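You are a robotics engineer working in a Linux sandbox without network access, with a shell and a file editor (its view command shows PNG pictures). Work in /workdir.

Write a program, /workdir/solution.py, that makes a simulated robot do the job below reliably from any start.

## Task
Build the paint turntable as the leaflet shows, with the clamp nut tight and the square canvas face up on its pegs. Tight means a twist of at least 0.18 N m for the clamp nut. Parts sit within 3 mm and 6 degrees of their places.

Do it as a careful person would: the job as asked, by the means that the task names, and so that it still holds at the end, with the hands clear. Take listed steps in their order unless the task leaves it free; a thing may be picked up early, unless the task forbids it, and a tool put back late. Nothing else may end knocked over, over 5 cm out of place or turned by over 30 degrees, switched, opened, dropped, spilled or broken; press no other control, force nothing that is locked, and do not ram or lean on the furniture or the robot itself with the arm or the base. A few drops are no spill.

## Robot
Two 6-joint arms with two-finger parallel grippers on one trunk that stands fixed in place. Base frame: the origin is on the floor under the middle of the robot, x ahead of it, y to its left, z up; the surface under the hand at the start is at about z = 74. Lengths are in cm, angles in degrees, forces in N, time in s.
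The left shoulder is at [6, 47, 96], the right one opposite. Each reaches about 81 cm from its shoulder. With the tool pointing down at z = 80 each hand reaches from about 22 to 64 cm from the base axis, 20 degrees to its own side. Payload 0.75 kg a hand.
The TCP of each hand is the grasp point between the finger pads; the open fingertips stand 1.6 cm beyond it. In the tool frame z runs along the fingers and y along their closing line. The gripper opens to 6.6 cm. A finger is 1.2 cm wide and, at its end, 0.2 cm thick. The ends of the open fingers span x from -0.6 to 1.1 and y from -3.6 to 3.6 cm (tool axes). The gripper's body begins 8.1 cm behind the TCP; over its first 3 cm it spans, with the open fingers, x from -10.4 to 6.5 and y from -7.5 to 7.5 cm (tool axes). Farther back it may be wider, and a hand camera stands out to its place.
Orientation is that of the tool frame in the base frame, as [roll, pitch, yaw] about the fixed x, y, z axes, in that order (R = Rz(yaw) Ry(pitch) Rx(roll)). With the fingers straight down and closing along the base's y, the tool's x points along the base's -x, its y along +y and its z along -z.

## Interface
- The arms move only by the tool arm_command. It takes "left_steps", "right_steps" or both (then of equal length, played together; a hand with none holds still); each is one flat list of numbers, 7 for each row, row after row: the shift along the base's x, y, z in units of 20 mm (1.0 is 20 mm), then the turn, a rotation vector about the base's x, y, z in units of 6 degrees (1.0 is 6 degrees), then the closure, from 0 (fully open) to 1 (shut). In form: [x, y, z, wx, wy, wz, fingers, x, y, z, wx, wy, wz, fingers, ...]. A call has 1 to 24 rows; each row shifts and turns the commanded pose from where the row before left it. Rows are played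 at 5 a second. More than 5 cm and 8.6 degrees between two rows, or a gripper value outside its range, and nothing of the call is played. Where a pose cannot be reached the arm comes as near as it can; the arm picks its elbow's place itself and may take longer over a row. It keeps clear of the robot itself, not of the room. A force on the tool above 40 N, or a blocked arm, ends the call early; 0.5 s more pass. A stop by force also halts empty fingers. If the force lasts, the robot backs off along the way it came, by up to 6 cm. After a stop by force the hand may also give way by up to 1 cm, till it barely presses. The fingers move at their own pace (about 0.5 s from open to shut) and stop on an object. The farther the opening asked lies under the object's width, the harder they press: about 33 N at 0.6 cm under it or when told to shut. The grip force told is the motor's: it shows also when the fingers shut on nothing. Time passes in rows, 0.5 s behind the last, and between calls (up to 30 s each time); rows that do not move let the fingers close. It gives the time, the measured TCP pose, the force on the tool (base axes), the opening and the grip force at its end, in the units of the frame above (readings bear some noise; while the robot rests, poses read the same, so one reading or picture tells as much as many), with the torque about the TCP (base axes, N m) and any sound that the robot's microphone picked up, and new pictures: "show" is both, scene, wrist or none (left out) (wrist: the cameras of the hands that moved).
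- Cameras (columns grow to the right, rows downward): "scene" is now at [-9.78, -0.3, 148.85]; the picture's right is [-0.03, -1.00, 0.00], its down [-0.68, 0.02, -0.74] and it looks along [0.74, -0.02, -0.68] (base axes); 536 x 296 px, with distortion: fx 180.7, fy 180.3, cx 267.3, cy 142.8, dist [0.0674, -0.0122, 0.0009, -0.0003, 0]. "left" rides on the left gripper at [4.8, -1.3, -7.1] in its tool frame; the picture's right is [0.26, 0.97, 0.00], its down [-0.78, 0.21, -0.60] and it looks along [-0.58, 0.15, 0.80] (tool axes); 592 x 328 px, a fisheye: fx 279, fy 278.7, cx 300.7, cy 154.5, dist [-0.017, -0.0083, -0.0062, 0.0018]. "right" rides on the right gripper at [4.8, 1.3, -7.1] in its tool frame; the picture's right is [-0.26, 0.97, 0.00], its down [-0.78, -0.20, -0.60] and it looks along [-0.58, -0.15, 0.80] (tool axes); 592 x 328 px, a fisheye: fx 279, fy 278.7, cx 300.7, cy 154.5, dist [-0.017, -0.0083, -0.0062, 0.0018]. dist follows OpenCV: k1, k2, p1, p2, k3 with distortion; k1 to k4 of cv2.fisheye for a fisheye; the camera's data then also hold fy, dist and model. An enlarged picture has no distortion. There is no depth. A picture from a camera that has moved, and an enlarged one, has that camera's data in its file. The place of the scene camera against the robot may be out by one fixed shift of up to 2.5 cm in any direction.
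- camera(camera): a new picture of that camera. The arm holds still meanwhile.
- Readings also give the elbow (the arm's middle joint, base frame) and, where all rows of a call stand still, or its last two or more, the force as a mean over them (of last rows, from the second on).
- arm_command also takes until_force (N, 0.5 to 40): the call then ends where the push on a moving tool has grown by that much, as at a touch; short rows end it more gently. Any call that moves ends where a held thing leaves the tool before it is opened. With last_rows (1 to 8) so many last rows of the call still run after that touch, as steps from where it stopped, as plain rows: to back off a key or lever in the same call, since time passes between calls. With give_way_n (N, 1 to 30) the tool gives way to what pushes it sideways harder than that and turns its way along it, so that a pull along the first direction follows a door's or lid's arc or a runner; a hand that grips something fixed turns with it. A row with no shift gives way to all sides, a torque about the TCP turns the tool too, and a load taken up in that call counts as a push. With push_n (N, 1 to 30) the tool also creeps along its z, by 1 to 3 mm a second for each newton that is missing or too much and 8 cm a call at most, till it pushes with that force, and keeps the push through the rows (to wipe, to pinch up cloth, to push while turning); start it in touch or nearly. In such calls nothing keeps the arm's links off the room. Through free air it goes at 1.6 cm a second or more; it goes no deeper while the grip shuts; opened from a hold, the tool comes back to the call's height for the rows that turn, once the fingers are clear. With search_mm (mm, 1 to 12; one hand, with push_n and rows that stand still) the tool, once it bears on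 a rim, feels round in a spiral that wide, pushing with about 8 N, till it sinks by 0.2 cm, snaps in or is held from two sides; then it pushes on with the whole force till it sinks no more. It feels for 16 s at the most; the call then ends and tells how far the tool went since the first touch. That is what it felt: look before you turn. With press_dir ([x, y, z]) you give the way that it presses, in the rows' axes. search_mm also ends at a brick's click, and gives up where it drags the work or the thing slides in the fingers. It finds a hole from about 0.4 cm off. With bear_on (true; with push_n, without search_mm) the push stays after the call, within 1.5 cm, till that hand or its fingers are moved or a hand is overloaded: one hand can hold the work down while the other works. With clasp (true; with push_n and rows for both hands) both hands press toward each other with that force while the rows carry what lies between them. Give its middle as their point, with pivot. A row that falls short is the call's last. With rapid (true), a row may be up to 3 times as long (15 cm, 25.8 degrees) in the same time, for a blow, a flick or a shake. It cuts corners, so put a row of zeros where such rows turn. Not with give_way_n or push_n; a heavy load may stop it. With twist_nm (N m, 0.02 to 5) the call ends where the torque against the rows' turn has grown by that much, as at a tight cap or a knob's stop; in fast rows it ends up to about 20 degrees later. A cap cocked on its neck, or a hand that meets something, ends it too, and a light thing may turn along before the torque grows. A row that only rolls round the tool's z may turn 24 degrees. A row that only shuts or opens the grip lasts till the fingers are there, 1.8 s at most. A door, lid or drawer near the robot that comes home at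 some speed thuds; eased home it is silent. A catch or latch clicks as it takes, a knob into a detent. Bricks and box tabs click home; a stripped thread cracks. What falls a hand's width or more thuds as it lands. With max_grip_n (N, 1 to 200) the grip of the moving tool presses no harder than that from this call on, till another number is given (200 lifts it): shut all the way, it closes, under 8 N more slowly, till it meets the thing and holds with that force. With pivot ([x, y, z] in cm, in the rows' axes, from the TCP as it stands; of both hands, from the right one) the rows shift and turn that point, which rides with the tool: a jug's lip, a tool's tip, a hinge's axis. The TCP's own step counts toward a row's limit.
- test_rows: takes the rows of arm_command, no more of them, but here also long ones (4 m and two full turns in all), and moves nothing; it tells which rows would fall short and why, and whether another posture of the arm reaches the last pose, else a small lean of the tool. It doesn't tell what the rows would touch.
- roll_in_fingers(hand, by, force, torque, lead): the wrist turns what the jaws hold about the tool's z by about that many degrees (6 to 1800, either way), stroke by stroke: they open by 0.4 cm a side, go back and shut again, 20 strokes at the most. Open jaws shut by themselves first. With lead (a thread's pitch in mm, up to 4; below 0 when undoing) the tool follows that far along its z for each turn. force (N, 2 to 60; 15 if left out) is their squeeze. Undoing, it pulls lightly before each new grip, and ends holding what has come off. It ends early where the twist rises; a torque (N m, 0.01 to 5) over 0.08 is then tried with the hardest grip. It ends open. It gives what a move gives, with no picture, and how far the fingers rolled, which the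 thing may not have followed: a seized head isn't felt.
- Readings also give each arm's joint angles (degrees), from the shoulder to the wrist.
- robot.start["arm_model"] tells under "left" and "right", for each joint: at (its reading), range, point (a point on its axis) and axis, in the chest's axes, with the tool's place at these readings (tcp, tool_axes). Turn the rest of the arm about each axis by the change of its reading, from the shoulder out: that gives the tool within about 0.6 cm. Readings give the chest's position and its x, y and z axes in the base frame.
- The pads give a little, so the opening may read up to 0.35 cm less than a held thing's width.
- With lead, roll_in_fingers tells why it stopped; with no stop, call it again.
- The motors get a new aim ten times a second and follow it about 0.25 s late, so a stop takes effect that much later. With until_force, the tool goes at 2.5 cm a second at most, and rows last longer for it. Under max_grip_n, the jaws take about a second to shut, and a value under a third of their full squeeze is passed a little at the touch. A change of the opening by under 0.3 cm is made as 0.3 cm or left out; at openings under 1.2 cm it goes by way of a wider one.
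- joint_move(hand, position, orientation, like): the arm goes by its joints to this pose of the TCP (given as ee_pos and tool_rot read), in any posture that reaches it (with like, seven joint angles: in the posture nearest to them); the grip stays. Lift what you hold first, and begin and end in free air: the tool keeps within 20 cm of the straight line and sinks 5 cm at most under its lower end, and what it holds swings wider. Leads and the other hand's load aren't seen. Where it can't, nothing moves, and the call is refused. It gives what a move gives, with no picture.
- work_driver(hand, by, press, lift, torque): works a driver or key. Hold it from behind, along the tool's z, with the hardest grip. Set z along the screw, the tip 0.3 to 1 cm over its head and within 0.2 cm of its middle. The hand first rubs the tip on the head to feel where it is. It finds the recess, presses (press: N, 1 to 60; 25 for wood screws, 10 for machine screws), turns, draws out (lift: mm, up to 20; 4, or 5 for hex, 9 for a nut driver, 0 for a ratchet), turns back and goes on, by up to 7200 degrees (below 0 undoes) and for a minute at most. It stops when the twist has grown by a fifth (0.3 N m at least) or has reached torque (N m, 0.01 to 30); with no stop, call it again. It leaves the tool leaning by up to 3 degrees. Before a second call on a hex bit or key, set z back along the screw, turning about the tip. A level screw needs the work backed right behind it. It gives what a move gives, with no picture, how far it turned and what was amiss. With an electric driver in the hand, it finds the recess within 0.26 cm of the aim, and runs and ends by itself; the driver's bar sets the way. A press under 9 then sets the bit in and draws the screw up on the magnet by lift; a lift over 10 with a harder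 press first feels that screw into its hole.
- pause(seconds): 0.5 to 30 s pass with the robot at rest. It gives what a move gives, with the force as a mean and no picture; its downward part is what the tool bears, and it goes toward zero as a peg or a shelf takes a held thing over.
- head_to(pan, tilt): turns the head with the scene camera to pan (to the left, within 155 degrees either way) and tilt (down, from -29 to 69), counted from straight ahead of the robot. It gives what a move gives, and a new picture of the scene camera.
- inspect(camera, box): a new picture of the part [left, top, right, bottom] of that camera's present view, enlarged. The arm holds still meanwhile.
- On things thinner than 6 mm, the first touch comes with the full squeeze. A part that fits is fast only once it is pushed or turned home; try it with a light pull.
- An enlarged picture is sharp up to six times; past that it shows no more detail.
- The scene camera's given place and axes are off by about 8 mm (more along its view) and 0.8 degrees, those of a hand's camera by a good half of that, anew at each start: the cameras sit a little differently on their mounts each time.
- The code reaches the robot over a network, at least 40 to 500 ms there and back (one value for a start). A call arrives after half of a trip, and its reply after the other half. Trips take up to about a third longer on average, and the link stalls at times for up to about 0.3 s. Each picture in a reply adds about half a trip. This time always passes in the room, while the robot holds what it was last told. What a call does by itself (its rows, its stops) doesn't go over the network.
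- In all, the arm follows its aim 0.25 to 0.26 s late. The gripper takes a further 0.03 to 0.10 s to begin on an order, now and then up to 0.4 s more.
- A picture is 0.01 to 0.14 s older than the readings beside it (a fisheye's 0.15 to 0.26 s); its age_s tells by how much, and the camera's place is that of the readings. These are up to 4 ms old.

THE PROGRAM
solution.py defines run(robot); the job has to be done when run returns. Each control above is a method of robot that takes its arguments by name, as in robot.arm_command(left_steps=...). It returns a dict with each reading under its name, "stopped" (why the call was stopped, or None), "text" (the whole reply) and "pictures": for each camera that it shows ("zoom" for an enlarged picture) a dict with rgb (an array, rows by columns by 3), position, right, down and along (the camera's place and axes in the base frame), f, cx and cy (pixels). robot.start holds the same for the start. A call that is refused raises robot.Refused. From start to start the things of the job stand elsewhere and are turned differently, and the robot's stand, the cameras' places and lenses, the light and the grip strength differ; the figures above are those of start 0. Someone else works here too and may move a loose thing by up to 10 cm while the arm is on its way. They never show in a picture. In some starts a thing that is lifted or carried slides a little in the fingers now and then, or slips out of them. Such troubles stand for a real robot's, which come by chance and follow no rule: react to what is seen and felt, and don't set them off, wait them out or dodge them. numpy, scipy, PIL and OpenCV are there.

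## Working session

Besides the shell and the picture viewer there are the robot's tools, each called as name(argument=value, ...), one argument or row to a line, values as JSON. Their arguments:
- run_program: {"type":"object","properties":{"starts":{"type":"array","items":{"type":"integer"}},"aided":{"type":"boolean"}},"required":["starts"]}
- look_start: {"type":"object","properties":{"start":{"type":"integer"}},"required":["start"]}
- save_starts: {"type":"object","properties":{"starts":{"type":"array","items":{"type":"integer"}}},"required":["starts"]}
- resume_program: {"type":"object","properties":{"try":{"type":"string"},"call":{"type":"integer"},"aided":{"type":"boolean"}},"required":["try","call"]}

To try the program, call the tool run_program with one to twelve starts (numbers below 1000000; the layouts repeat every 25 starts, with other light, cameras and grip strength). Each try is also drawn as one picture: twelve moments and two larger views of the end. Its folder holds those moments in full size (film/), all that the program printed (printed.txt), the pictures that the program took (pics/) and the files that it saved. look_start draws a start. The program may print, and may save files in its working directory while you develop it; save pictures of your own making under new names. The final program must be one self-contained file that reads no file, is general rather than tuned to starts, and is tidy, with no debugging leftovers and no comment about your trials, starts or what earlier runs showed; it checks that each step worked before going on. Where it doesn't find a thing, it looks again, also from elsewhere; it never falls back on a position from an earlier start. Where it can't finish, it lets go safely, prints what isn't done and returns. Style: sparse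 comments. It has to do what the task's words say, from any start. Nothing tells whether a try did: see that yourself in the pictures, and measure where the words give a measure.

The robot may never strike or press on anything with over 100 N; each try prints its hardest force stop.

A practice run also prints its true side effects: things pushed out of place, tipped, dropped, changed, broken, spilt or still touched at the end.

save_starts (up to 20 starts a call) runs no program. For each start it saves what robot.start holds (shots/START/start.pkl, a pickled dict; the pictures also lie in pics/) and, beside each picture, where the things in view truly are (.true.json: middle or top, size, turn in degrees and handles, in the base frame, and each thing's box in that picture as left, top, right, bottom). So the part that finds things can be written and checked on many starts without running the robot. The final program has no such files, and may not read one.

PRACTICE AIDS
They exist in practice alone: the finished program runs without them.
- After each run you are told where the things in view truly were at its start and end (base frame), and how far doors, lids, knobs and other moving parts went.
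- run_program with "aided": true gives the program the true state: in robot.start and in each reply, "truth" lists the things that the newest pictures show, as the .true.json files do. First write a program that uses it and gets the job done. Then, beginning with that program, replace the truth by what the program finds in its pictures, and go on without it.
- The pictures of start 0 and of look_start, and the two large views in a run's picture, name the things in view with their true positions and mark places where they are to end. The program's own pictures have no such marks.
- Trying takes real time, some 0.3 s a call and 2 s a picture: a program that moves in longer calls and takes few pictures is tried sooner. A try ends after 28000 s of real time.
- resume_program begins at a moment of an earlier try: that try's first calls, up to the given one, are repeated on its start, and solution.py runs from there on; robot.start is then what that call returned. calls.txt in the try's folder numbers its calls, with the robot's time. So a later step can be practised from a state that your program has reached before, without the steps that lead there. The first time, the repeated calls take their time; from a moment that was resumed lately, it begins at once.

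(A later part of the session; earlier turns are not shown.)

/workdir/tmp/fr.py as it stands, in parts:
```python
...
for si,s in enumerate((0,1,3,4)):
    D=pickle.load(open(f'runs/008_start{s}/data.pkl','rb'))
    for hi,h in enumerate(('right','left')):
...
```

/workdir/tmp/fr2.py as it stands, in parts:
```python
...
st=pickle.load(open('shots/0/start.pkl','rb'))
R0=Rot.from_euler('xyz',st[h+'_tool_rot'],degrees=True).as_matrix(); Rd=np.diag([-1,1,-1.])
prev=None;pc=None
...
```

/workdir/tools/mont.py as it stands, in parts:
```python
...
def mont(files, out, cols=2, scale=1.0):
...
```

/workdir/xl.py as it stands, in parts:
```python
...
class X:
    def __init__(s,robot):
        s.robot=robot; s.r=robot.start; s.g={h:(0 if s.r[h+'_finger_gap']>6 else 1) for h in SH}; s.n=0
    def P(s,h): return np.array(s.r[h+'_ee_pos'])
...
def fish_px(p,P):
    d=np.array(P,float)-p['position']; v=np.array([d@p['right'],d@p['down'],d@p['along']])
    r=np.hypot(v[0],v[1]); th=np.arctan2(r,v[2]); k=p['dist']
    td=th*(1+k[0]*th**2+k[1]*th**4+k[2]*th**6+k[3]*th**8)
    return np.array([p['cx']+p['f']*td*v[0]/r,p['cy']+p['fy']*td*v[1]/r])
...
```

View /workdir/tmp/m.png

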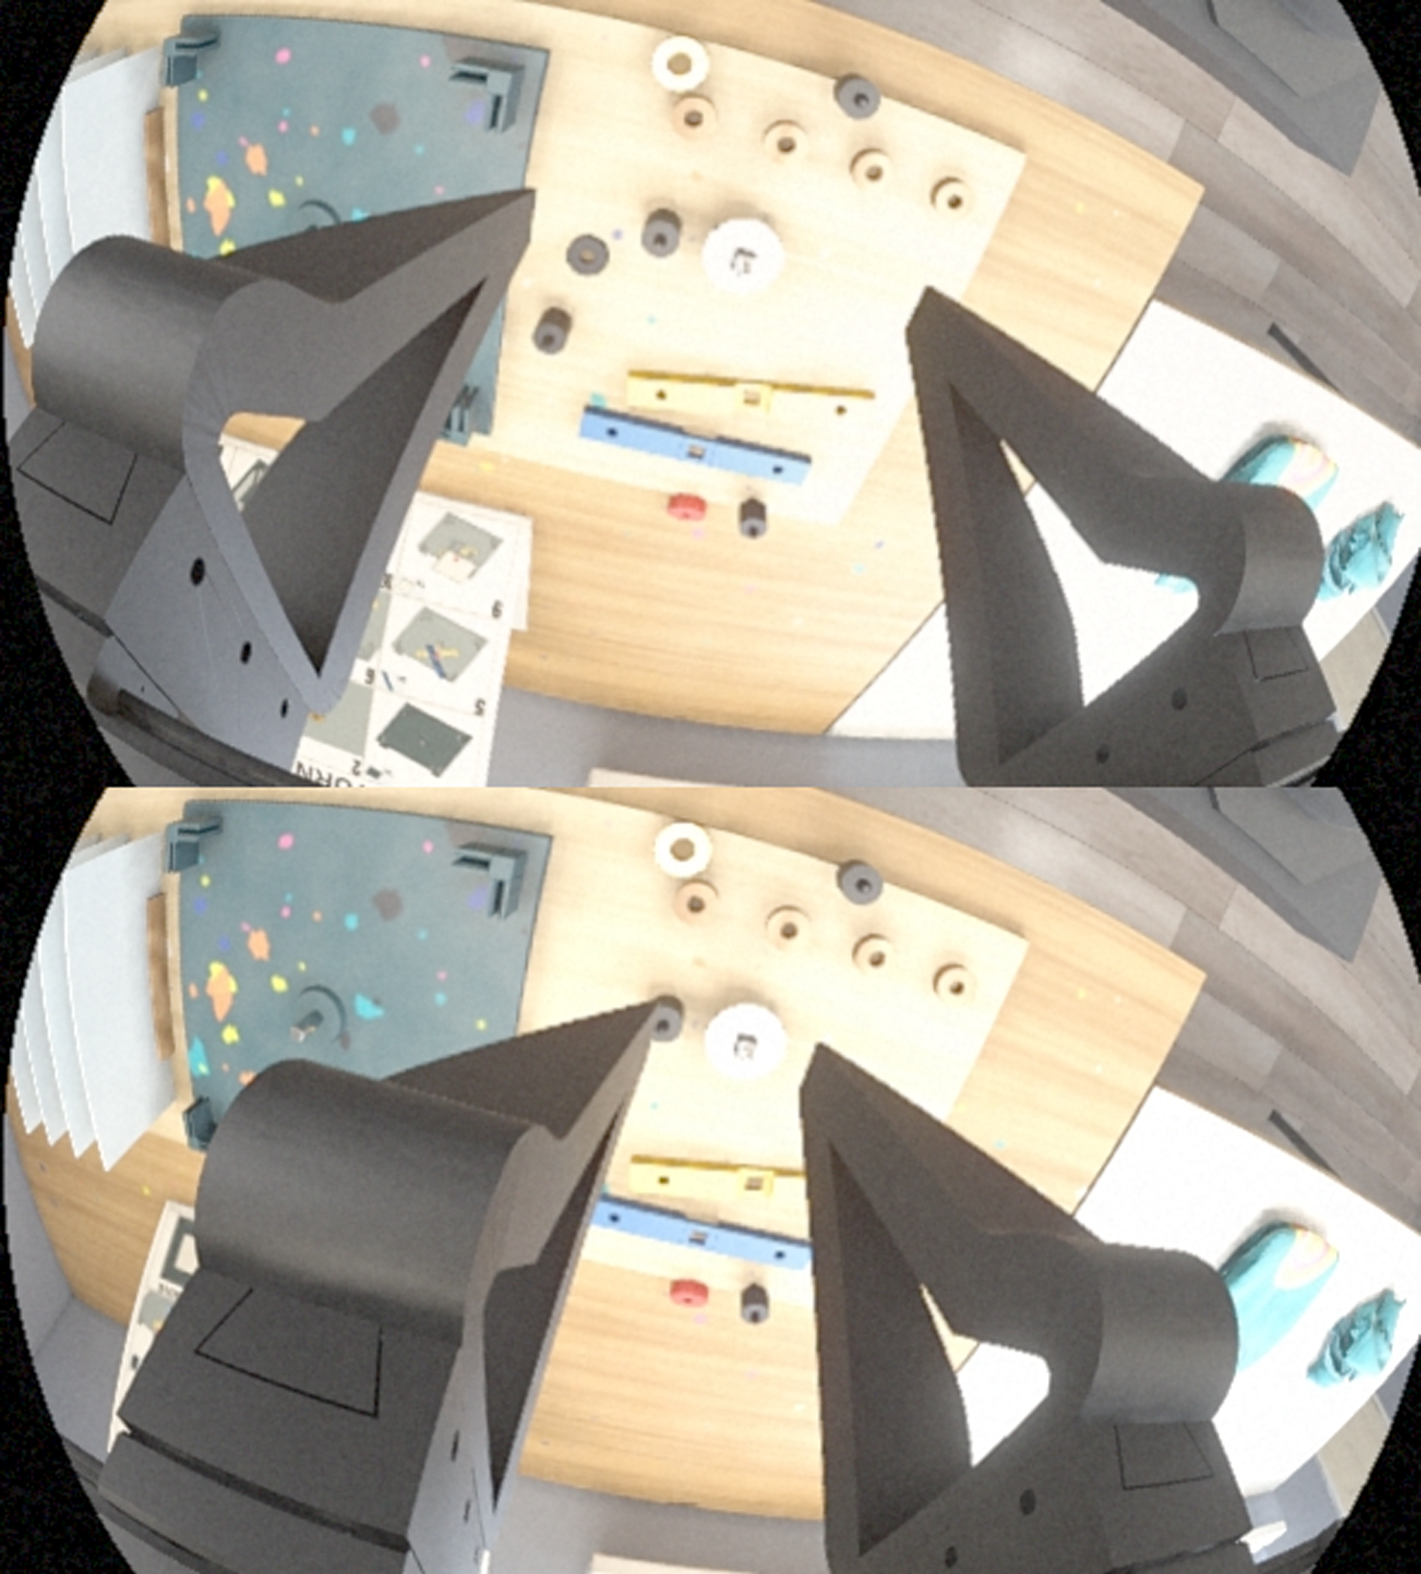

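```bash
cd /workdir; mkdir -p src; cat > src/a_geom.py <<'EOF'
"""Builds the paint turntable. Lengths are in cm, angles in radians unless named otherwise."""
import itertools

import cv2
import numpy as np
from scipy.spatial.transform import Rotation

DEG = np.pi / 180
EX, EY, EZ = np.eye(3)
TABLE, BOARD = 74.0, 74.9


class Trouble(Exception):
    """A step did not work."""


# ---------------------------------------------------------------- rigid motions

def unit(v):
    v = np.asarray(v, float)
    return v / np.maximum(np.linalg.norm(v, axis=-1, keepdims=True), 1e-12)


def turn(vector):
    return cv2.Rodrigues(np.asarray(vector, float))[0]


def rotvec(R):
    return Rotation.from_matrix(R).as_rotvec()


def pose(p=(0, 0, 0), R=None):
    T = np.eye(4)
    T[:3, 3] = p
    if R is not None:
        T[:3, :3] = R
    return T


def inv(T):
    return pose(-T[:3, :3].T @ T[:3, 3], T[:3, :3].T)


def apply(T, points):
    return np.asarray(points, float) @ T[:3, :3].T + T[:3, 3]


def spin(angle):
    return pose(R=turn(EZ * angle))


def shifted(T, d):
    return pose(T[:3, 3] + d, T[:3, :3])


def nudged(T, x):
    return pose(T[:3, 3] + x[:3], turn(x[3:]) @ T[:3, :3])


def offset(T, origin):
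    """The shift and turn that lead from origin to T."""
    return np.r_[T[:3, 3] - origin[:3, 3], rotvec(T[:3, :3] @ origin[:3, :3].T)]


def swing(a, b):
    """The shortest turn that lays direction a on direction b."""
    axis = np.cross(a, b)
    if np.linalg.norm(axis) < 1e-9:
        axis = np.cross(a, EX if abs(a[0]) < 0.9 else EY)
    return turn(unit(axis) * angle_between(a, b))


def angle_between(a, b):
    return np.arccos(np.clip(unit(a) @ unit(b), -1, 1))


def heading(v):
    return np.arctan2(v[1], v[0])


def flat(angle):
    return np.array([np.cos(angle), np.sin(angle), 0.0])


def wrap(angle, period=2 * np.pi):
    return (angle + period / 2) % period - period / 2


def tool_axes(yaw, lean):
    """Fingers down, then leaning by `lean` toward the heading `yaw`; the closing line stays level."""
    return turn(EZ * yaw) @ turn(EY * (np.pi - lean))


EOF
cat > src/b_solid.py <<'EOF'
# ---------------------------------------------------------------- solids and their outlines

def segment(a, b, step):
    a, b = np.asarray(a, float), np.asarray(b, float)
    n = max(2, int(np.linalg.norm(b - a) / step))
    return np.c_[a + np.outer((np.arange(n) + 0.5) / n, b - a), np.tile(unit(b - a), (n, 1))]


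def circle(centre, radius, step):
    n = max(12, int(2 * np.pi * radius / step))
    c, s = np.cos(np.arange(n) * 2 * np.pi / n), np.sin(np.arange(n) * 2 * np.pi / n)
    return np.c_[centre + radius * np.c_[c, s, 0 * c], -s, c, 0 * c]


def loop(corners, step):
    return np.vstack([segment(a, b, step) for a, b in zip(corners, np.roll(corners, 1, 0))])


def moved(T, edges):
    return np.c_[apply(T, edges[:, :3]), edges[:, 3:] @ T[:3, :3].T]


def slab(start, way, lo, hi):
    way = np.where(np.abs(way) < 1e-9, 1e-9, way)
    a, b = (lo - start) / way, (hi - start) / way
    return np.minimum(a, b), np.maximum(a, b)


class Block:
    def __init__(self, a, b):
        self.lo, self.hi = np.minimum(a, b).astype(float), np.maximum(a, b).astype(float)

    def edges(self, eye, step):
        corners = np.array(list(itertools.product(*zip(self.lo, self.hi))))
        return np.vstack([segment(corners[i], corners[i | k], step)
                          for i in range(8) for k in (1, 2, 4) if not i & k])

    def hides(self, points, eye):
        near, far = slab(points, eye - points, self.lo + 0.01, self.hi - 0.01)
        return np.maximum(near.max(1), 0) < np.minimum(far.min(1), 1)

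    def distance(self, points):
        d = np.maximum(self.lo - points, points - self.hi)
        return np.linalg.norm(np.maximum(d, 0), axis=1) + np.minimum(d.max(1), 0)


class Round:
    """An upright cylinder or cone."""

    def __init__(self, z0, z1, radius, top_radius=None):
        self.z, self.r = (z0, z1), (radius, top_radius or radius)

    def edges(self, eye, step):
        out = [circle(EZ * z, r, step) for z, r in zip(self.z, self.r)]
        here = np.interp(0, *zip(*sorted(zip(self.z, self.r)))) if self.r[0] == self.r[1] else (
            self.r[0] + (self.r[1] - self.r[0]) * (eye[2] - self.z[0]) / (self.z[1] - self.z[0]))
        if abs(here) < np.hypot(*eye[:2]):
            for side in (-1, 1):
                out_way = flat(heading(eye) + side * np.arccos(here / np.hypot(*eye[:2])))
                out.append(segment(*[out_way * r + EZ * z for z, r in zip(self.z, self.r)], step))
        return np.vstack(out)

    def hides(self, points, eye):
        way = eye - points
        a = np.maximum((way[:, :2] ** 2).sum(1), 1e-9)
        b = (way[:, :2] * points[:, :2]).sum(1)
        disc = b * b - a * ((points[:, :2] ** 2).sum(1) - (min(self.r) - 0.01) ** 2)
        root = np.sqrt(np.maximum(disc, 0))
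        near, far = slab(points[:, 2], way[:, 2], self.z[0] + 0.01, self.z[1] - 0.01)
        return np.maximum(np.maximum(near, (-b - root) / a), 0) < np.minimum(np.minimum(far, (root - b) / a), 1)

    def distance(self, points):
        d = np.c_[np.hypot(points[:, 0], points[:, 1]) - max(self.r),
                  np.maximum(self.z[0] - points[:, 2], points[:, 2] - self.z[1])]
        return np.linalg.norm(np.maximum(d, 0), axis=1) + np.minimum(d.max(1), 0)


class Solid:
    """Blocks and rounds that make one body, with further lines drawn on its faces."""

    def __init__(self, pieces, marks=(), step=0.15):
        self.pieces, self.marks, self.step = pieces, list(marks), step

    def edges(self, eye):
        found = np.vstack([p.edges(eye, self.step) for p in self.pieces] + self.marks)
        return found[~self.hides(found[:, :3], eye)]

    def hides(self, points, eye):
        return np.any([p.hides(points, eye) for p in self.pieces] + [np.zeros(len(points), bool)], axis=0)

    def distance(self, points):
        return np.min([p.distance(points) for p in self.pieces], axis=0)


class Group:
    """Solids at given poses that are seen as one body."""

    def __init__(self, members):
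        self.members = members

    def edges(self, eye):
        out = []
        for i, (solid, T) in enumerate(self.members):
            found = moved(T, solid.edges(apply(inv(T), eye)))
            out.append(found[~Group(self.members[:i] + self.members[i + 1:]).hides(found[:, :3], eye)])
        return np.vstack(out)

    def hides(self, points, eye):
        hidden = np.zeros(len(points), bool)
        for solid, T in self.members:
            back = inv(T)
            hidden |= solid.hides(apply(back, points), apply(back, eye))
        return hidden

    def distance(self, points):
        return np.min([solid.distance(apply(inv(T), points)) for solid, T in self.members], axis=0)


EOF
cat > src/d_vision.py <<'EOF'
# ---------------------------------------------------------------- pictures and outline fitting

class View:
    """A picture; T is the camera's pose as far as it is known, `blind` marks pixels not to be used."""

    def __init__(self, picture):
        self.rgb = np.asarray(picture["rgb"])
        tone = np.float32(255) * (self.rgb.astype(np.float32) / 255) ** np.float32(0.7)
        self.tone = cv2.GaussianBlur(tone, (0, 0), 0.8)
        axes = np.array([picture["right"], picture["down"], picture["along"]], float).T
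        self.T = pose(picture["position"], turn(rotvec(axes)))
        self.f = np.array([picture["f"], picture.get("fy", picture["f"])], float)
        self.centre = np.array([picture["cx"], picture["cy"]], float)
        self.model, self.dist = picture.get("model"), picture.get("dist")
        self.height, self.width = self.rgb.shape[:2]
        self.blind = np.zeros((self.height, self.width), np.uint8)
        if self.model == "fisheye":
            v, u = np.mgrid[:self.height, :self.width]
            self.blind[np.hypot(u - self.width / 2, v - self.height / 2) > 0.48 * self.width] = 1

    def project(self, P):
        """Pixels of points given in the camera's axes."""
        if self.model == "fisheye":
            r = np.maximum(np.hypot(P[..., 0], P[..., 1]), 1e-9)
            t = np.minimum(np.arctan2(r, P[..., 2]), 1.35)
            k, s = self.dist, t * t
            xy = P[..., :2] * (t * (1 + s * (k[0] + s * (k[1] + s * (k[2] + s * k[3])))) / r)[..., None]
        else:
            xy = P[..., :2] / np.maximum(P[..., 2:], 1e-3)
            if self.model:
                s = np.minimum((xy ** 2).sum(-1, keepdims=True), 3.5)
                xy = xy * (1 + s * (self.dist[0] + s * self.dist[1]))
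        return self.centre + self.f * xy

    def pixels(self, points):
        return self.project(apply(inv(self.T), points))

    def usable(self, uv, margin=2):
        inside = ((uv >= margin) & (uv <= [self.width - 1 - margin, self.height - 1 - margin])).all(-1)
        at = np.where(inside[..., None], np.rint(uv), 0).astype(int)
        return inside & (self.blind[at[..., 1], at[..., 0]] == 0)

    def sample(self, image, uv):
        uv = uv.astype(np.float32)
        return cv2.remap(image, uv[..., 0], uv[..., 1], cv2.INTER_LINEAR, borderMode=cv2.BORDER_REPLICATE)


class Trace:
    """A body's outline laid over a picture, with the picture's edges found across it."""

    def __init__(self, view, body, T, reach, screen=None):
        eye = view.T[:3, 3]
        edges = body.edges(apply(inv(T), eye))
        world = moved(T, edges)
        self.all = len(edges)
        uv = view.pixels(world[:, :3])
        keep = view.usable(uv) & ((world[:, :3] - eye) @ view.T[:3, 2] > 1)
        if screen is not None:
            keep &= ~screen.hides(world[:, :3], eye)
        self.view, self.local, world, self.uv = view, edges[keep, :3], world[keep], uv[keep]
        along = unit(view.pixels(world[:, :3] + 0.01 * world[:, 3:]) - self.uv)
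        self.normal = along[:, ::-1] * [1, -1]
        self.shift, self.strength = np.zeros((2, len(along), 4))
        if len(along):
            self.find_edges(along, reach)

    def find_edges(self, along, reach):
        ticks = np.arange(-reach - 2, reach + 3)
        line = self.uv[:, None] + self.normal[:, None] * ticks[:, None]
        colour = sum(self.view.sample(self.view.tone, line + k * along[:, None]) for k in (-1.5, 0, 1.5)) / 3
        slope = np.linalg.norm(colour[:, 2:] - colour[:, :-2], axis=2) / 2
        a, b, c = slope[:, :-2], slope[:, 1:-1], slope[:, 2:]
        peak = np.where((b > a) & (b >= c) & self.view.usable(line[:, 2:-2], 0), b, 0)
        where = ticks[2:-2] + 0.5 * (a - c) / np.minimum(a - 2 * b + c, -1e-6)
        best = np.argsort(-peak, axis=1)[:, :4]
        self.shift = np.take_along_axis(where, best, 1)
        peak = np.maximum(np.take_along_axis(peak, best, 1) - 1.0, 0)
        self.strength = peak ** 2 / (peak ** 2 + 9.0)

    def across(self, T):
        return ((self.view.pixels(apply(T, self.local)) - self.uv) * self.normal).sum(1)

    def misses(self, T, spread):
        """For each point the distance to its likeliest edge, and how well that edge matches."""
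        gap = self.shift - self.across(T)[:, None]
        match = self.strength * np.exp(-0.5 * (gap / spread) ** 2)
        best = match.argmax(1)[:, None]
        return np.take_along_axis(gap, best, 1)[:, 0], np.take_along_axis(match, best, 1)[:, 0]

    def slopes(self, T):
        now = self.across(T)
        return np.array([self.across(nudged(T, x)) - now for x in np.eye(6) * 1e-4]).T * 1e4


class Fit:
    """The pose T at which a body's outline best matches the pictures, held near `prior` by `sigma`."""

    def __init__(self, views, body, start, sigma, reaches=(10, 4), prior=None, screen=None):
        self.T, self.score, self.count, self.seen = start, 0.0, 0, 0.0
        prior = start if prior is None else prior
        sigma = np.asarray(sigma, float)
        held = np.diag(1 / sigma ** 2) if sigma.ndim == 1 else np.linalg.inv(sigma)
        self.cov = np.linalg.inv(held)
        for reach in reaches:
            traces = [Trace(view, body, self.T, reach, screen) for view in views]
            whole = sum(t.all for t in traces)
            traces = [t for t in traces if len(t.uv)]
            if sum(len(t.uv) for t in traces) < 12:
                self.score, self.count = 0.0, 0
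                return
            J = np.vstack([t.slopes(self.T) for t in traces])
            for spread in np.maximum(reach * np.array([0.6, 0.5, 0.4, 0.3, 0.25, 0.2]), 0.8):
                miss, match = np.hstack([t.misses(self.T, spread) for t in traces])
                weight = match / (2 * spread) ** 2
                normal = J.T @ (J * weight[:, None]) + held
                self.T = nudged(self.T, np.linalg.solve(normal, J.T @ (weight * miss) - held @ offset(self.T, prior)))
        self.cov = np.linalg.inv(normal)
        match = np.hstack([t.misses(self.T, 1.0)[1] for t in traces])
        self.score, self.count, self.seen = match.mean(), len(match), len(match) / whole


EOF
cat > dev.py <<'EOF'
import glob, pickle, sys, json, os
_ns=globals()
for _f in sorted(glob.glob('/workdir/src/*.py')): exec(compile(open(_f).read(),_f,'exec'),_ns)
from tools.mont import mont
np.set_printoptions(precision=2,suppress=True,linewidth=200)
def draw(view,body,T,scale=1,screen=None,im=None,col=(0,255,0),gamma=0.7):
    if im is None:
        im=(255*(view.rgb[...,::-1]/255.)**gamma).astype(np.uint8); im=cv2.resize(np.ascontiguousarray(im),None,fx=scale,fy=scale,interpolation=cv2.INTER_CUBIC)
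    if body is None: return im
    t=Trace(view,body,T,3,screen)
    if len(t.uv):
        m=t.misses(T,1.0)[1]
        for u,k in zip(t.uv,m):
            cv2.circle(im,tuple(int(v) for v in ((u+0.5)*scale-0.5)*16),12,col if k>0.3 else (0,0,255),-1,cv2.LINE_AA,4)
    return im
def loadpic(path):
    p=json.load(open(path[:-4]+'.json')); p['rgb']=np.ascontiguousarray(cv2.imread(path)[...,::-1]); return p
def readpose(r,h): return pose(r[h+'_ee_pos'],Rotation.from_euler('xyz',r[h+'_tool_rot'],degrees=True).as_matrix())
def tune(make,x0,obs,sig,rounds=4,reaches=(6,3),sx=0.3):
    """joint fit of model parameters x and the poses; obs=[[views],T]; make(x)->body"""
    x=np.array(x0,float); x0=x.copy(); sig=np.asarray(sig,float)
    for it in range(rounds):
        A=np.diag(np.ones(len(x))/np.asarray(sx)**2); g=-A@(x-x0); sc=[]
        for o in obs:
            ex=o[2:] 
            F=Fit(o[0],make(x,*ex),o[1],sig,reaches); o[1]=F.T; sc.append(F.score)
            Js=[];Ms=[];Ws=[]
            for v in o[0]:
                t=Trace(v,make(x,*ex),F.T,reaches[0])
                if not len(t.uv): continue
                miss,match=t.misses(F.T,max(0.9,reaches[0]*0.5*0.6**it)); J=t.slopes(F.T); eye=apply(inv(F.T),v.T[:3,3])
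                from scipy.spatial import cKDTree
                e0=make(x,*ex).edges(eye); K=[]
                for k in range(len(x)):
                    xx=x.copy(); xx[k]+=1e-4; e1=make(xx,*ex).edges(eye)
                    i0=cKDTree(e0[:,:3]).query(t.local)[1]
                    dd,i1=cKDTree(e1*[1,1,1,.01,.01,.01]).query(e0[i0]*[1,1,1,.01,.01,.01])
                    d=((v.pixels(apply(F.T,e1[i1,:3]))-t.uv)*t.normal).sum(1)*1e4
                    K.append(np.where(dd<2e-3,d,0))
                Js.append(np.c_[J,np.array(K).T]); Ms.append(miss); Ws.append(match)
            if not Js: continue
            J=np.vstack(Js); m=np.hstack(Ms); w=np.hstack(Ws)
            H=J.T@(J*w[:,None]); b=J.T@(w*m); H[:6,:6]+=np.diag(1/sig**2)
            S=H[6:,:6]@np.linalg.inv(H[:6,:6]); A+=H[6:,6:]-S@H[:6,6:]; g+=b[6:]-S@b[:6]
        x=x+np.linalg.solve(A,g)
    print('x',np.round(x,3).tolist(),'\nsd',np.round(np.sqrt(np.diag(np.linalg.inv(A))),3).tolist(),'\nscore',np.mean(sc))
    return x
EOF
cat > tmp/fing.py <<'EOF'
import sys; sys.path.insert(0,'/workdir')
from dev import *
D=pickle.load(open('runs/008_start0/data.pkl','rb'))
P={p['g']:p for p in D['pics'] if p['tag']=='finger' and p['h']=='left' and 'dist' in p['pic']}
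def ray(p,uv):
    v=View(p['pic']); K=np.array([[v.f[0],0,v.centre[0]],[0,v.f[1],v.centre[1]],[0,0,1]])
    xy=cv2.fisheye.undistortPoints(((np.array(uv,float)+.5)/2.4-.5).reshape(-1,1,2),K,np.array(v.dist)).reshape(-1,2)
    M=inv(readpose(p['r'],'left'))@v.T
    return M[:3,3],np.c_[xy,np.ones(len(xy))]@M[:3,:3].T
def onplane(p,uv,y):
    o,d=ray(p,uv); return o+d*((y-o[1])/d[:,1:2])
print(inv(readpose(P[0]['r'],'left'))@View(P[0]['pic']).T)
print(onplane(P[0],[(530,190),(530,240),(335,705),(340,303),(265,282),(190,400),(190,478),(105,635)],-3.3))
print(onplane(P[0],[(925,290),(907,335),(958,770),(1195,505),(1250,540),(1215,630)],3.3))
def tri(u0,u1):
    o,d0=ray(P[0],[u0]); _,d1=ray(P[0.6],[(u1[0],u1[1]-787)]); s=1 if u0[0]>700 else -1
    o0=o-s*EY*3.295; o1=o-s*EY*1.305
    t=np.linalg.lstsq(np.c_[d0[0],-d1[0]],o1-o0,rcond=None)[0]; return o0+t[0]*d0[0],o1+t[1]*d1[0]
for a,b in [((530,190),(652,1000)),((907,335),(800,1087)),((928,287),(820,1043)),((115,237),(300,1060)),((35,400),(225,1275)),((1270,487),(1170,1250)),((1310,620),(1215,1425)),((1215,630),(1090,1420))]: print(tri(a,b))
EOF
python3 tmp/fing.py
```

```text
[[ 0.26 -0.78 -0.58  4.77]
 [ 0.97  0.2   0.15 -1.15]
 [-0.   -0.6   0.8  -7.18]
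 [ 0.    0.    0.    1.  ]]
[[ 0.13 -3.3   3.27]
 [-1.15 -3.3   3.89]
 [-1.5  -3.3  -5.09]
 [ 1.97 -3.3  -3.43]
 [ 2.69 -3.3  -4.36]
 [ 2.52 -3.3  -5.23]
 [ 2.15 -3.3  -5.43]
 [ 2.13 -3.3  -6.47]]
[[ 0.66  3.3   1.88]
 [-0.17  3.3   1.77]
 [-1.63  3.3  -4.88]
 [ 2.48  3.3  -4.44]
 [ 2.76  3.3  -5.06]
 [ 2.13  3.3  -5.41]]
(array([0.47, 0.15, 2.51]), array([0.5 , 0.15, 2.53]))
(array([-0.35,  0.17,  2.1 ]), array([-0.23,  0.18,  2.17]))
(array([0.45, 0.33, 2.48]), array([0.48, 0.33, 2.5 ]))
(array([ 2.41, -2.08, -3.83]), array([ 2.42, -2.08, -3.82]))
(array([ 1.97, -1.89, -5.25]), array([ 1.95, -1.89, -5.28]))
(array([ 2.2 ,  2.51, -3.6 ]), array([ 2.22,  2.51, -3.58]))
(array([ 1.82,  2.54, -5.2 ]), array([ 1.78,  2.55, -5.26]))
(array([ 1.06,  1.81, -4.7 ]), array([ 1.07,  1.81, -4.68]))
```

```bash
cd /workdir; python3 - <<'EOF'
s=open('src/b_solid.py').read()
s=s.replace('''class Solid:
''','''class Hull:
    """A convex body, of which only the silhouette counts as outline."""

    def __init__(self, corners):
        self.corners = np.asarray(corners, float)
        self.hull = ConvexHull(self.corners)

    def edges(self, eye, step):
        facing = self.hull.equations @ np.r_[eye, 1] > 0
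        return np.vstack([segment(*self.corners[np.delete(self.hull.simplices[i], k)], step)
                          for i in np.flatnonzero(facing) for k in range(3)
                          if not facing[self.hull.neighbors[i, k]]])

    def hides(self, points, eye):
        planes = self.hull.equations
        out, rate = points @ planes[:, :3].T + planes[:, 3] + 0.01, (eye - points) @ planes[:, :3].T
        at = -out / np.where(np.abs(rate) < 1e-9, 1e-9, rate)
        return np.where(rate < 0, at, 0).max(1).clip(0) < np.where(rate >= 0, at, 1).min(1).clip(None, 1)


class Solid:
''')
open('src/b_solid.py','w').write(s)
s=open('src/a_geom.py').read()
s=s.replace("from scipy.spatial.transform","from scipy.spatial import ConvexHull\nfrom scipy.spatial.transform")
open('src/a_geom.py','w').write(s)
EOF
cat > tmp/fing2.py <<'EOF'
import sys; sys.path.insert(0,'/workdir')
from dev import *
class Lines:
    def __init__(s,e): s.e=e
    def edges(s,eye): return s.e
def make(x,gap):
    zt,w,tt,xf,xn,un,ui,x0,u0=x
    E=[]
    for s in (-1,1):
        f=lambda x,u,z:np.array([x,s*(gap/2+u+u0),z])
        E+=[segment(f(x0-w,0,zt),f(x0+w,0,zt),0.0499),segment(f(x0-w,0,zt),f(xf,ui,-4),0.15),segment(f(x0+w,tt,zt),f(xn,un,-2),0.12),segment(f(x0+w,0,zt),f(x0+w,tt,zt),0.049)]
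    return Lines(np.vstack(E))
obs=[];key=[]
for s in (0,1,3,4):
    D=pickle.load(open(f'runs/008_start{s}/data.pkl','rb'))
    for h in ('left','right'):
        M=np.array([(inv(readpose(p['r'],h))@View(p['pic']).T)[:3,3] for p in D['pics'] if p['h']==h]); print(s,h,M.mean(0),M.std(0))
        for p in D['pics']:
            if p['tag']=='finger' and p['h']==h and 'dist' not in p['pic'] and p['g']<0.5:
                v=View(p['pic']); v.T=inv(readpose(p['r'],h))@v.T
                obs.append([[v],np.eye(4),p['r'][h+'_finger_gap']]); key.append((s,h,p['g']))
x=[1.9,0.55,0.15,-1.5,1.6,1.5,0,0,0]
ims=[]
for o in obs[::2]: ims.append(draw(o[0][0],make(x,o[2]),np.eye(4)))
mont(ims,'tmp/m.png',4,0.7)
pickle.dump((obs,key),open('tmp/fobs.pkl','wb'))
EOF
python3 tmp/fing2.py
```

```text
0 left [ 4.81 -1.18 -7.19] [0.03 0.02 0.02]
0 right [ 4.82  1.26 -7.12] [0.02 0.01 0.02]
1 left [ 4.72 -1.34 -7.16] [0.04 0.03 0.02]
1 right [ 4.8   1.29 -7.11] [0.02 0.01 0.01]
3 left [ 4.73 -1.34 -7.16] [0.03 0.02 0.02]
3 right [ 4.66  1.26 -6.93] [0.02 0.02 0.02]
4 left [ 4.76 -1.19 -7.17] [0.04 0.02 0.02]
4 right [ 4.82  1.27 -7.12] [0.01 0.01 0.01]
```

View /workdir/tmp/m.png

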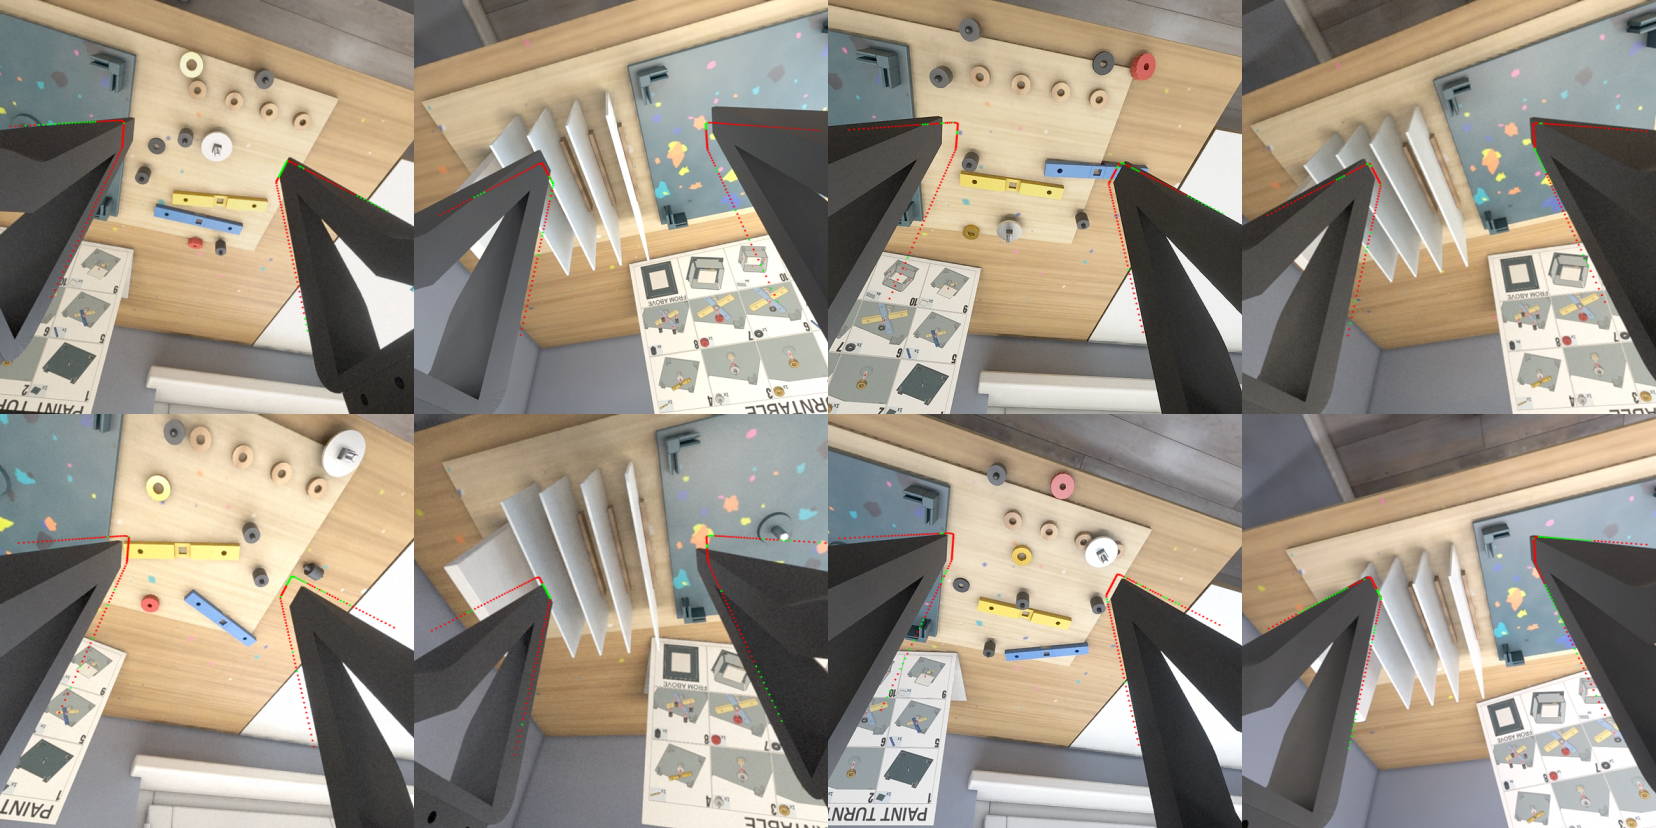

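```bash
cd /workdir; cat >> src/d_vision.py <<'EOF'
def edge_maps(view, slack):
    """For eight directions, how clearly an edge runs across that direction near each pixel."""
    if slack not in view.maps:
        gx, gy = (cv2.Sobel(view.tone, cv2.CV_32F, a, 1 - a, ksize=3) / 8 for a in (1, 0))
        xx, xy, yy = (cv2.blur((a * b).sum(2), (3, 3)) for a, b in ((gx, gx), (gx, gy), (gy, gy)))
        disc = cv2.getStructuringElement(cv2.MORPH_ELLIPSE, (2 * slack + 1,) * 2)
        maps = []
        for k in range(8):
            c, s = np.float32(np.cos(k * np.pi / 4)), np.float32(np.sin(k * np.pi / 4))
            aligned = np.maximum((xx - yy) * c + 2 * xy * s - 0.6 * (xx + yy), 0) * 2.5
            clear = aligned / (aligned + 25)
            maps.append(0.7 * cv2.dilate(clear, disc) + 0.3 * cv2.blur(clear, (slack + 1 | 1,) * 2))
        view.maps[slack] = np.where(view.blind, 0.25, np.array(maps))
    return view.maps[slack]


def search(view, body, poses, shifts, slack, keep=3, screen=None):
    """The best few of `poses` moved by any of `shifts`, by how much of the outline falls on edges."""
    maps, eye, found = edge_maps(view, slack), view.T[:3, 3], []
    for T in poses:
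        world = moved(T, body.edges(apply(inv(T), eye)))
        if screen is not None:
            world = world[~screen.hides(world[:, :3], eye)]
        world = world[::len(world) // 150 + 1]
        if not len(world):
            continue
        along = view.pixels(world[:, :3] + 0.01 * world[:, 3:]) - view.pixels(world[:, :3])
        bins = np.rint(np.arctan2(-along[:, 0], along[:, 1]) / (np.pi / 8)).astype(int) % 8
        uv = np.rint(view.pixels(world[None, :, :3] + shifts[:, None])).astype(int)
        at = np.clip(uv, 0, [view.width - 1, view.height - 1])
        score = np.where((at == uv).all(2), maps[bins, at[..., 1], at[..., 0]], 0.2).mean(1)
        for _ in range(keep):
            best = score.argmax()
            found.append((score[best], shifted(T, shifts[best])))
            score[np.abs(uv[:, ::8] - uv[best, ::8]).mean((1, 2)) < slack] = 0
    return [T for _, T in sorted(found, key=lambda item: -item[0])[:keep]]


def lattice(step, *halves):
    return np.array(list(itertools.product(*[step * np.arange(-int(h / step), int(h / step) + 1) for h in halves])))


EOF
sed -i 's/^        self.height, self.width = self.rgb.shape\[:2\]/&\n        self.maps = {}/' src/d_vision.py
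cat > tmp/fing3.py <<'EOF'
import sys; sys.path.insert(0,'/workdir')
from dev import *
import time
exec(open('tmp/fing2.py').read().split('obs=[]')[0])
obs,key=pickle.load(open('tmp/fobs.pkl','rb'))
x=[1.9,0.55,0.15,-1.5,1.6,1.5,0,0,0]
sig=[.4,.4,.4,.01,.01,.01]
for o in obs:
    o[0][0].maps={}
    t=time.time()
    c=search(o[0][0],make(x,o[2]),[np.eye(4)],lattice(0.12,.8,.8,.8),3,6)
    F=max((Fit(o[0],make(x,o[2]),T,sig,(8,4),prior=np.eye(4)) for T in c),key=lambda f:f.score); o[1]=F.T
print(time.time()-t)
for i in range(2):
    x=tune(make,x,obs,sig,4,(6,3),sx=[.001,.3,.3,.5,.5,.5,.3,.001,.2])
    for o in obs:
        c=search(o[0][0],make(x,o[2]),[np.eye(4)],lattice(0.12,.8,.8,.8),3,6)
        F=max((Fit(o[0],make(x,o[2]),T,sig,(8,4),prior=np.eye(4)) for T in c),key=lambda f:f.score); o[1]=F.T
for o,k in zip(obs,key): print(k,o[1][:3,3],rotvec(o[1][:3,:3])/DEG,Fit(o[0],make(x,o[2]),o[1],sig).score)
ims=[draw(o[0][0],make(x,o[2]),o[1]) for o in obs[:4]]
mont(ims,'tmp/m.png',4,0.7)
EOF
python3 tmp/fing3.py
```

```text
0.14594292640686035
x [1.9, 0.508, 0.15, -1.82, 1.328, 2.019, 0.107, 0.0, 0.082] 
sd [0.001, 0.005, 0.011, 0.034, 0.019, 0.045, 0.013, 0.001, 0.024] 
score 0.8347345427827211
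x [1.9, 0.509, 0.152, -1.809, 1.332, 1.957, 0.105, -0.0, 0.088] 
sd [0.001, 0.005, 0.009, 0.034, 0.019, 0.043, 0.013, 0.001, 0.024] 
score 0.8397141635134552
(0, 'left', 0) [-0.15  0.3   0.81] [-0.15  0.88  0.24] 0.846177295420432
(0, 'left', 0.3) [-0.17  0.3   0.87] [0.71 0.71 0.63] 0.807467189909662
(0, 'right', 0) [0.51 0.2  0.16] [0.06 0.69 0.28] 0.803409270143522
(0, 'right', 0.3) [0.48 0.12 0.24] [-1.07  0.97 -0.39] 0.8571750337052205
(1, 'left', 0) [ 0.42 -0.29 -0.68] [-0.03  0.94 -0.26] 0.8666226204150567
(1, 'left', 0.3) [ 0.37 -0.22 -0.6 ] [1.11 1.01 0.41] 0.8341232994287399
(1, 'right', 0) [ 0.15 -0.14  0.26] [0.01 1.26 0.1 ] 0.838945571549215
(1, 'right', 0.3) [ 0.14 -0.18  0.33] [-0.81  1.16 -0.51] 0.8297769944613387
(3, 'left', 0) [ 0.13  0.04 -0.79] [-0.21  0.63  0.39] 0.8391233028111835
(3, 'left', 0.3) [ 0.07  0.08 -0.76] [0.55 0.56 0.91] 0.8431011790943747
(3, 'right', 0) [-0.78 -0.36  0.85] [-0.34  0.39  0.04] 0.8515571766352179
(3, 'right', 0.3) [-0.81 -0.4   0.8 ] [-0.93  0.2  -0.38] 0.8075105468941567
(4, 'left', 0) [ 0.08 -0.02 -0.37] [0.03 0.41 0.13] 0.8243338891410639
(4, 'left', 0.3) [ 0.06  0.06 -0.3 ] [0.97 0.46 0.75] 0.8277857108040992
(4, 'right', 0) [-0.07 -0.16  0.38] [-0.07  0.69 -0.18] 0.8527875822688818
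(4, 'right', 0.3) [-0.1  -0.19  0.46] [-0.72  0.5  -0.69] 0.8248308180145493
```

```bash
cd /workdir; python3 - <<'EOF'
s=open('src/d_vision.py').read()
s=s.replace('''            traces = [Trace(view, body, self.T, reach, screen) for view in views]
''','''            traces = [Trace(view, view.body or body, self.T, reach, screen) for view in views]
''').replace("        self.maps = {}\n","        self.maps, self.body = {}, None\n")
open('src/d_vision.py','w').write(s)
s=open('dev.py').read()
s=s.replace('''            F=Fit(o[0],make(x,*ex),o[1],sig,reaches); o[1]=F.T; sc.append(F.score)''','''            for v in o[0]:
                if hasattr(v,'ex'): v.body=make(x,*v.ex)
            F=Fit(o[0],make(x,*getattr(o[0][0],'ex',ex)),o[1],sig,reaches,prior=prior); o[1]=F.T; sc.append(F.score)''').replace('''                t=Trace(v,make(x,*ex),F.T''','''                ex=getattr(v,'ex',ex)
                t=Trace(v,make(x,*ex),F.T''').replace("sx=0.3):","sx=0.3,prior=None):").replace("H[:6,:6]+=np.diag(1/sig**2)","H[:6,:6]+=np.diag(1/sig**2); b[:6]-=0 if prior is None else offset(F.T,prior)/sig**2")
open('dev.py','w').write(s)
EOF
cat > tmp/fing4.py <<'EOF'
import sys; sys.path.insert(0,'/workdir')
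from dev import *
class Fg(Solid):
    def edges(s,eye):
        e=Solid.edges(s,eye); return e[(e[:,2]>-1.8)|((e[:,0]<0)&(e[:,2]>-3.9))]
def make(x,gap):
    zt,w,tt,xf,xni,xno,uno,ui,x0,u0,xfo,w2=x
    H=[]
    for s in (-1,1):
        f=lambda x,u,z:np.array([x,s*(gap/2+u+u0),z])
        H.append(Hull([f(x0-w,0,zt),f(x0+w,0,zt),f(x0-w2,tt,zt),f(x0+w2,tt,zt),f(xf,ui,-4),f(xni,ui,-4),f(xno,uno,-4),f(xfo,uno,-4)]))
    return Fg(H,step=0.07)
obs=[];key=[]
for s in (0,1,3,4):
    D=pickle.load(open(f'runs/008_start{s}/data.pkl','rb'))
    for h in ('left','right'):
        V=[]
        for p in D['pics']:
            if p['tag']=='finger' and p['h']==h and 'dist' not in p['pic'] and p['g']<0.9:
                v=View(p['pic']); v.T=inv(readpose(p['r'],h))@v.T; v.ex=(p['r'][h+'_finger_gap'],); V.append(v)
        obs.append([V,np.eye(4)]); key.append((s,h))
x=[1.9,0.51,0.15,-1.8,2.0,1.8,2.9,0.1,0,0.08,-1.5,0.5]
sig=[.4,.4,.4,.008,.008,.008]
for i in range(2):
    for o in obs:
        v=o[0][0]
        for w in o[0]: w.body=make(x,*w.ex)
        c=search(v,v.body,[np.eye(4)],lattice(0.12,1,.8,1),3,6)
        F=max((Fit(o[0],None,T,sig,(8,4),prior=np.eye(4)) for T in c),key=lambda f:f.score); o[1]=F.T
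    x=tune(make,x,obs,sig,4,(6,3),sx=[.5,.3,.3,.5,.5,.5,.5,.3,.5,.2,.3,.3],prior=np.eye(4))
for o,k in zip(obs,key): print(k,o[1][:3,3],rotvec(o[1][:3,:3])/DEG,[np.round(Fit([v],None,o[1],sig).T[:3,3],2).tolist() for v in o[0]])
ims=[draw(v,v.body,o[1]) for o in obs[:2] for v in o[0]]
mont(ims,'tmp/m.png',3,0.8)
EOF
python3 tmp/fing4.py
```

```text
x [1.687, 0.484, 0.146, -1.999, 1.312, 1.774, 2.991, 0.325, 0.263, -0.003, -1.5, 0.489] 
sd [0.134, 0.004, 0.009, 0.133, 0.426, 0.129, 0.071, 0.009, 0.126, 0.002, 0.3, 0.006] 
score 0.6862899833663105
x [1.716, 0.486, 0.13, -2.157, 1.312, 1.826, 2.749, 0.456, 0.198, -0.003, -1.5, 0.503] 
sd [0.134, 0.004, 0.01, 0.135, 0.5, 0.13, 0.068, 0.011, 0.127, 0.002, 0.3, 0.006] 
score 0.7441332287326173
(0, 'left') [-0.18  0.22  0.69] [ 0.14 -0.06  0.24] [[-0.2, 0.25, 0.73], [-0.16, 0.19, 0.62], [-0.1, 0.18, 0.51]]
(0, 'right') [0.45 0.22 0.09] [0.19 0.02 0.36] [[0.44, 0.22, 0.12], [0.47, 0.22, 0.04], [0.5, 0.22, -0.06]]
(1, 'left') [ 0.35 -0.29 -0.73] [ 0.37  0.13 -0.03] [[0.35, -0.31, -0.71], [0.36, -0.31, -0.77], [0.39, -0.29, -0.86]]
(1, 'right') [ 0.11 -0.1   0.16] [-0.18  0.03  0.01] [[0.09, -0.09, 0.19], [0.15, -0.08, 0.11], [0.14, -0.09, 0.01]]
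(3, 'left') [ 0.07 -0.   -0.89] [-0.03 -0.68  0.51] [[0.07, -0.0, -0.83], [0.07, -0.02, -0.93], [0.1, -0.01, -1.0]]
(3, 'right') [-0.81 -0.34  0.67] [-0.88 -0.45 -0.6 ] [[-0.81, -0.31, 0.77], [-0.8, -0.32, 0.63], [-0.82, -0.34, 0.65]]
(4, 'left') [ 0.03 -0.05 -0.43] [-0.14 -0.3   0.01] [[0.02, -0.06, -0.41], [0.06, -0.05, -0.5], [0.11, -0.07, -0.64]]
(4, 'right') [-0.1  -0.09  0.28] [-0.02 -0.34 -0.1 ] [[-0.12, -0.09, 0.3], [-0.08, -0.07, 0.22], [-0.02, -0.06, 0.07]]
```

View /workdir/tmp/m.png

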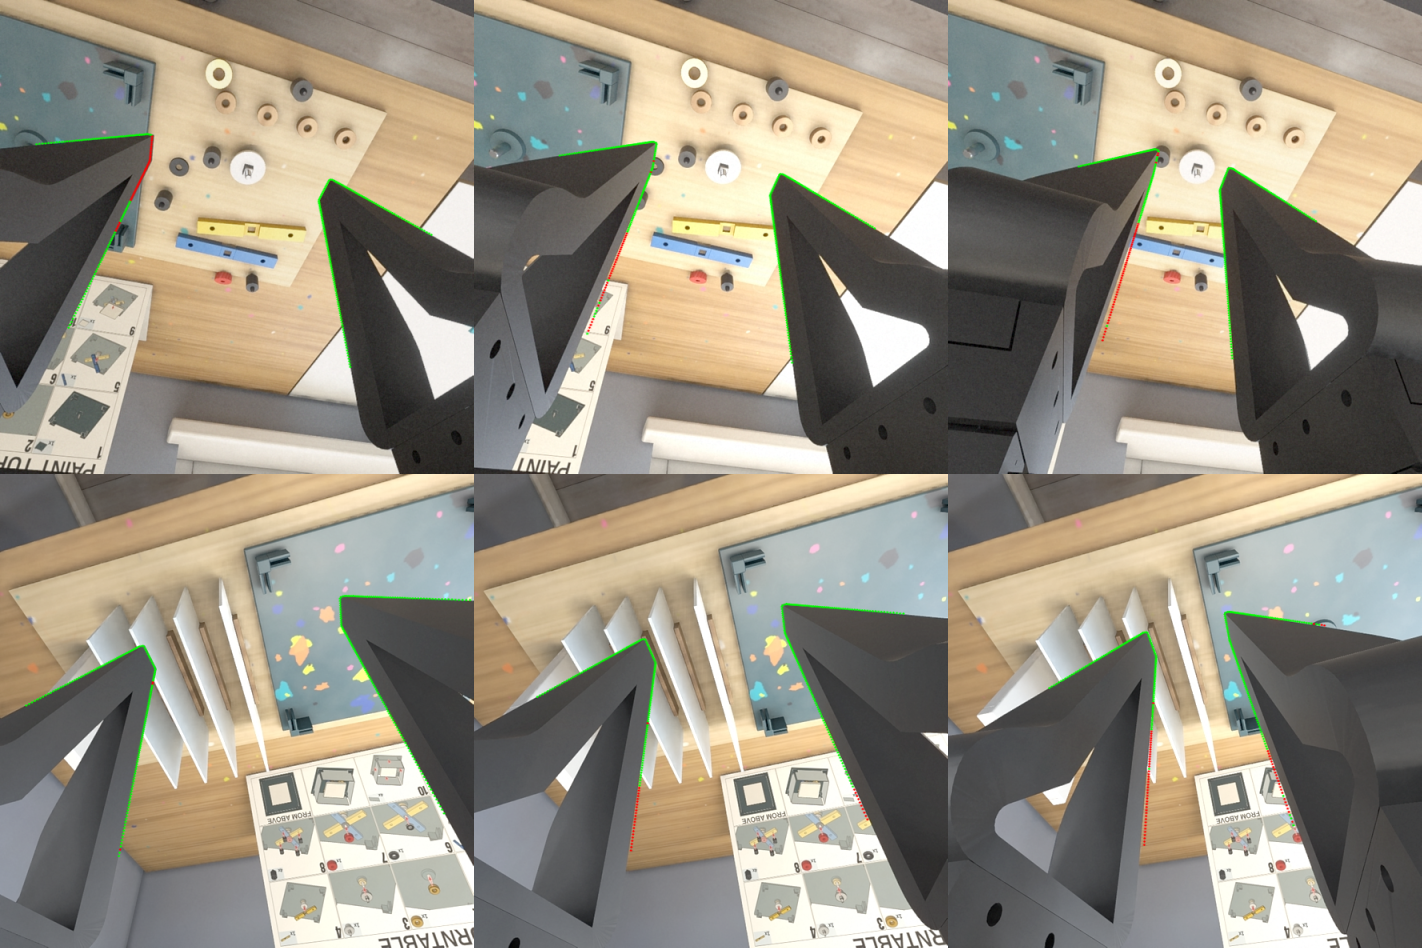

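```bash
cd /workdir; sed -i 's/^x=\[1.9,0.51.*/x=[1.7,0.486,0.13,-2.3,1.3,1.9,2.7,0.6,0.2,0.0,-1.5,0.5]/; s/^for i in range(2):/for i in range(4):/; s/sx=\[.5,.3,.3,.5,.5,.5,.5,.3,.5,.2,.3,.3\]/sx=[.05,.3,.3,.5,.5,.5,.5,.3,.05,.2,.3,.3]/' tmp/fing4.py; python3 tmp/fing4.py | tail -14
```

```text
x [1.703, 0.503, 0.181, -2.341, 1.3, 1.825, 2.694, 0.567, 0.198, -0.01, -1.5, 0.486] 
sd [0.047, 0.003, 0.01, 0.054, 0.5, 0.051, 0.03, 0.006, 0.047, 0.002, 0.3, 0.006] 
score 0.8913899197017076
x [1.704, 0.503, 0.181, -2.342, 1.3, 1.825, 2.694, 0.567, 0.197, -0.01, -1.5, 0.486] 
sd [0.047, 0.003, 0.01, 0.054, 0.5, 0.051, 0.03, 0.006, 0.047, 0.002, 0.3, 0.006] 
score 0.8914027672669007
(0, 'left') [-0.19  0.23  0.75] [-0.28 -0.02  0.04] [[-0.19, 0.27, 0.75], [-0.18, 0.23, 0.74], [-0.18, 0.23, 0.77]]
(0, 'right') [0.46 0.19 0.11] [-0.41  0.23  0.01] [[0.45, 0.2, 0.11], [0.46, 0.19, 0.1], [0.46, 0.19, 0.1]]
(1, 'left') [ 0.37 -0.28 -0.74] [0.67 0.36 0.25] [[0.37, -0.29, -0.72], [0.36, -0.28, -0.72], [0.35, -0.27, -0.72]]
(1, 'right') [ 0.11 -0.1   0.18] [-0.01  0.47  0.19] [[0.11, -0.12, 0.19], [0.14, -0.1, 0.18], [0.11, -0.1, 0.12]]
(3, 'left') [ 0.07  0.   -0.86] [-0.03 -0.14  0.32] [[0.09, 0.03, -0.84], [0.07, 0.01, -0.88], [0.05, 0.01, -0.84]]
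(3, 'right') [-0.81 -0.32  0.68] [-0.29 -0.45 -0.1 ] [[-0.8, -0.31, 0.78], [-0.81, -0.33, 0.69], [-0.83, -0.32, 0.7]]
(4, 'left') [ 0.04 -0.02 -0.41] [ 0.46 -0.27  0.41] [[0.04, -0.03, -0.42], [0.05, -0.01, -0.43], [0.06, -0.03, -0.46]]
(4, 'right') [-0.11 -0.1   0.32] [ 0.24 -0.27  0.05] [[-0.11, -0.11, 0.31], [-0.1, -0.1, 0.31], [-0.08, -0.09, 0.26]]
```

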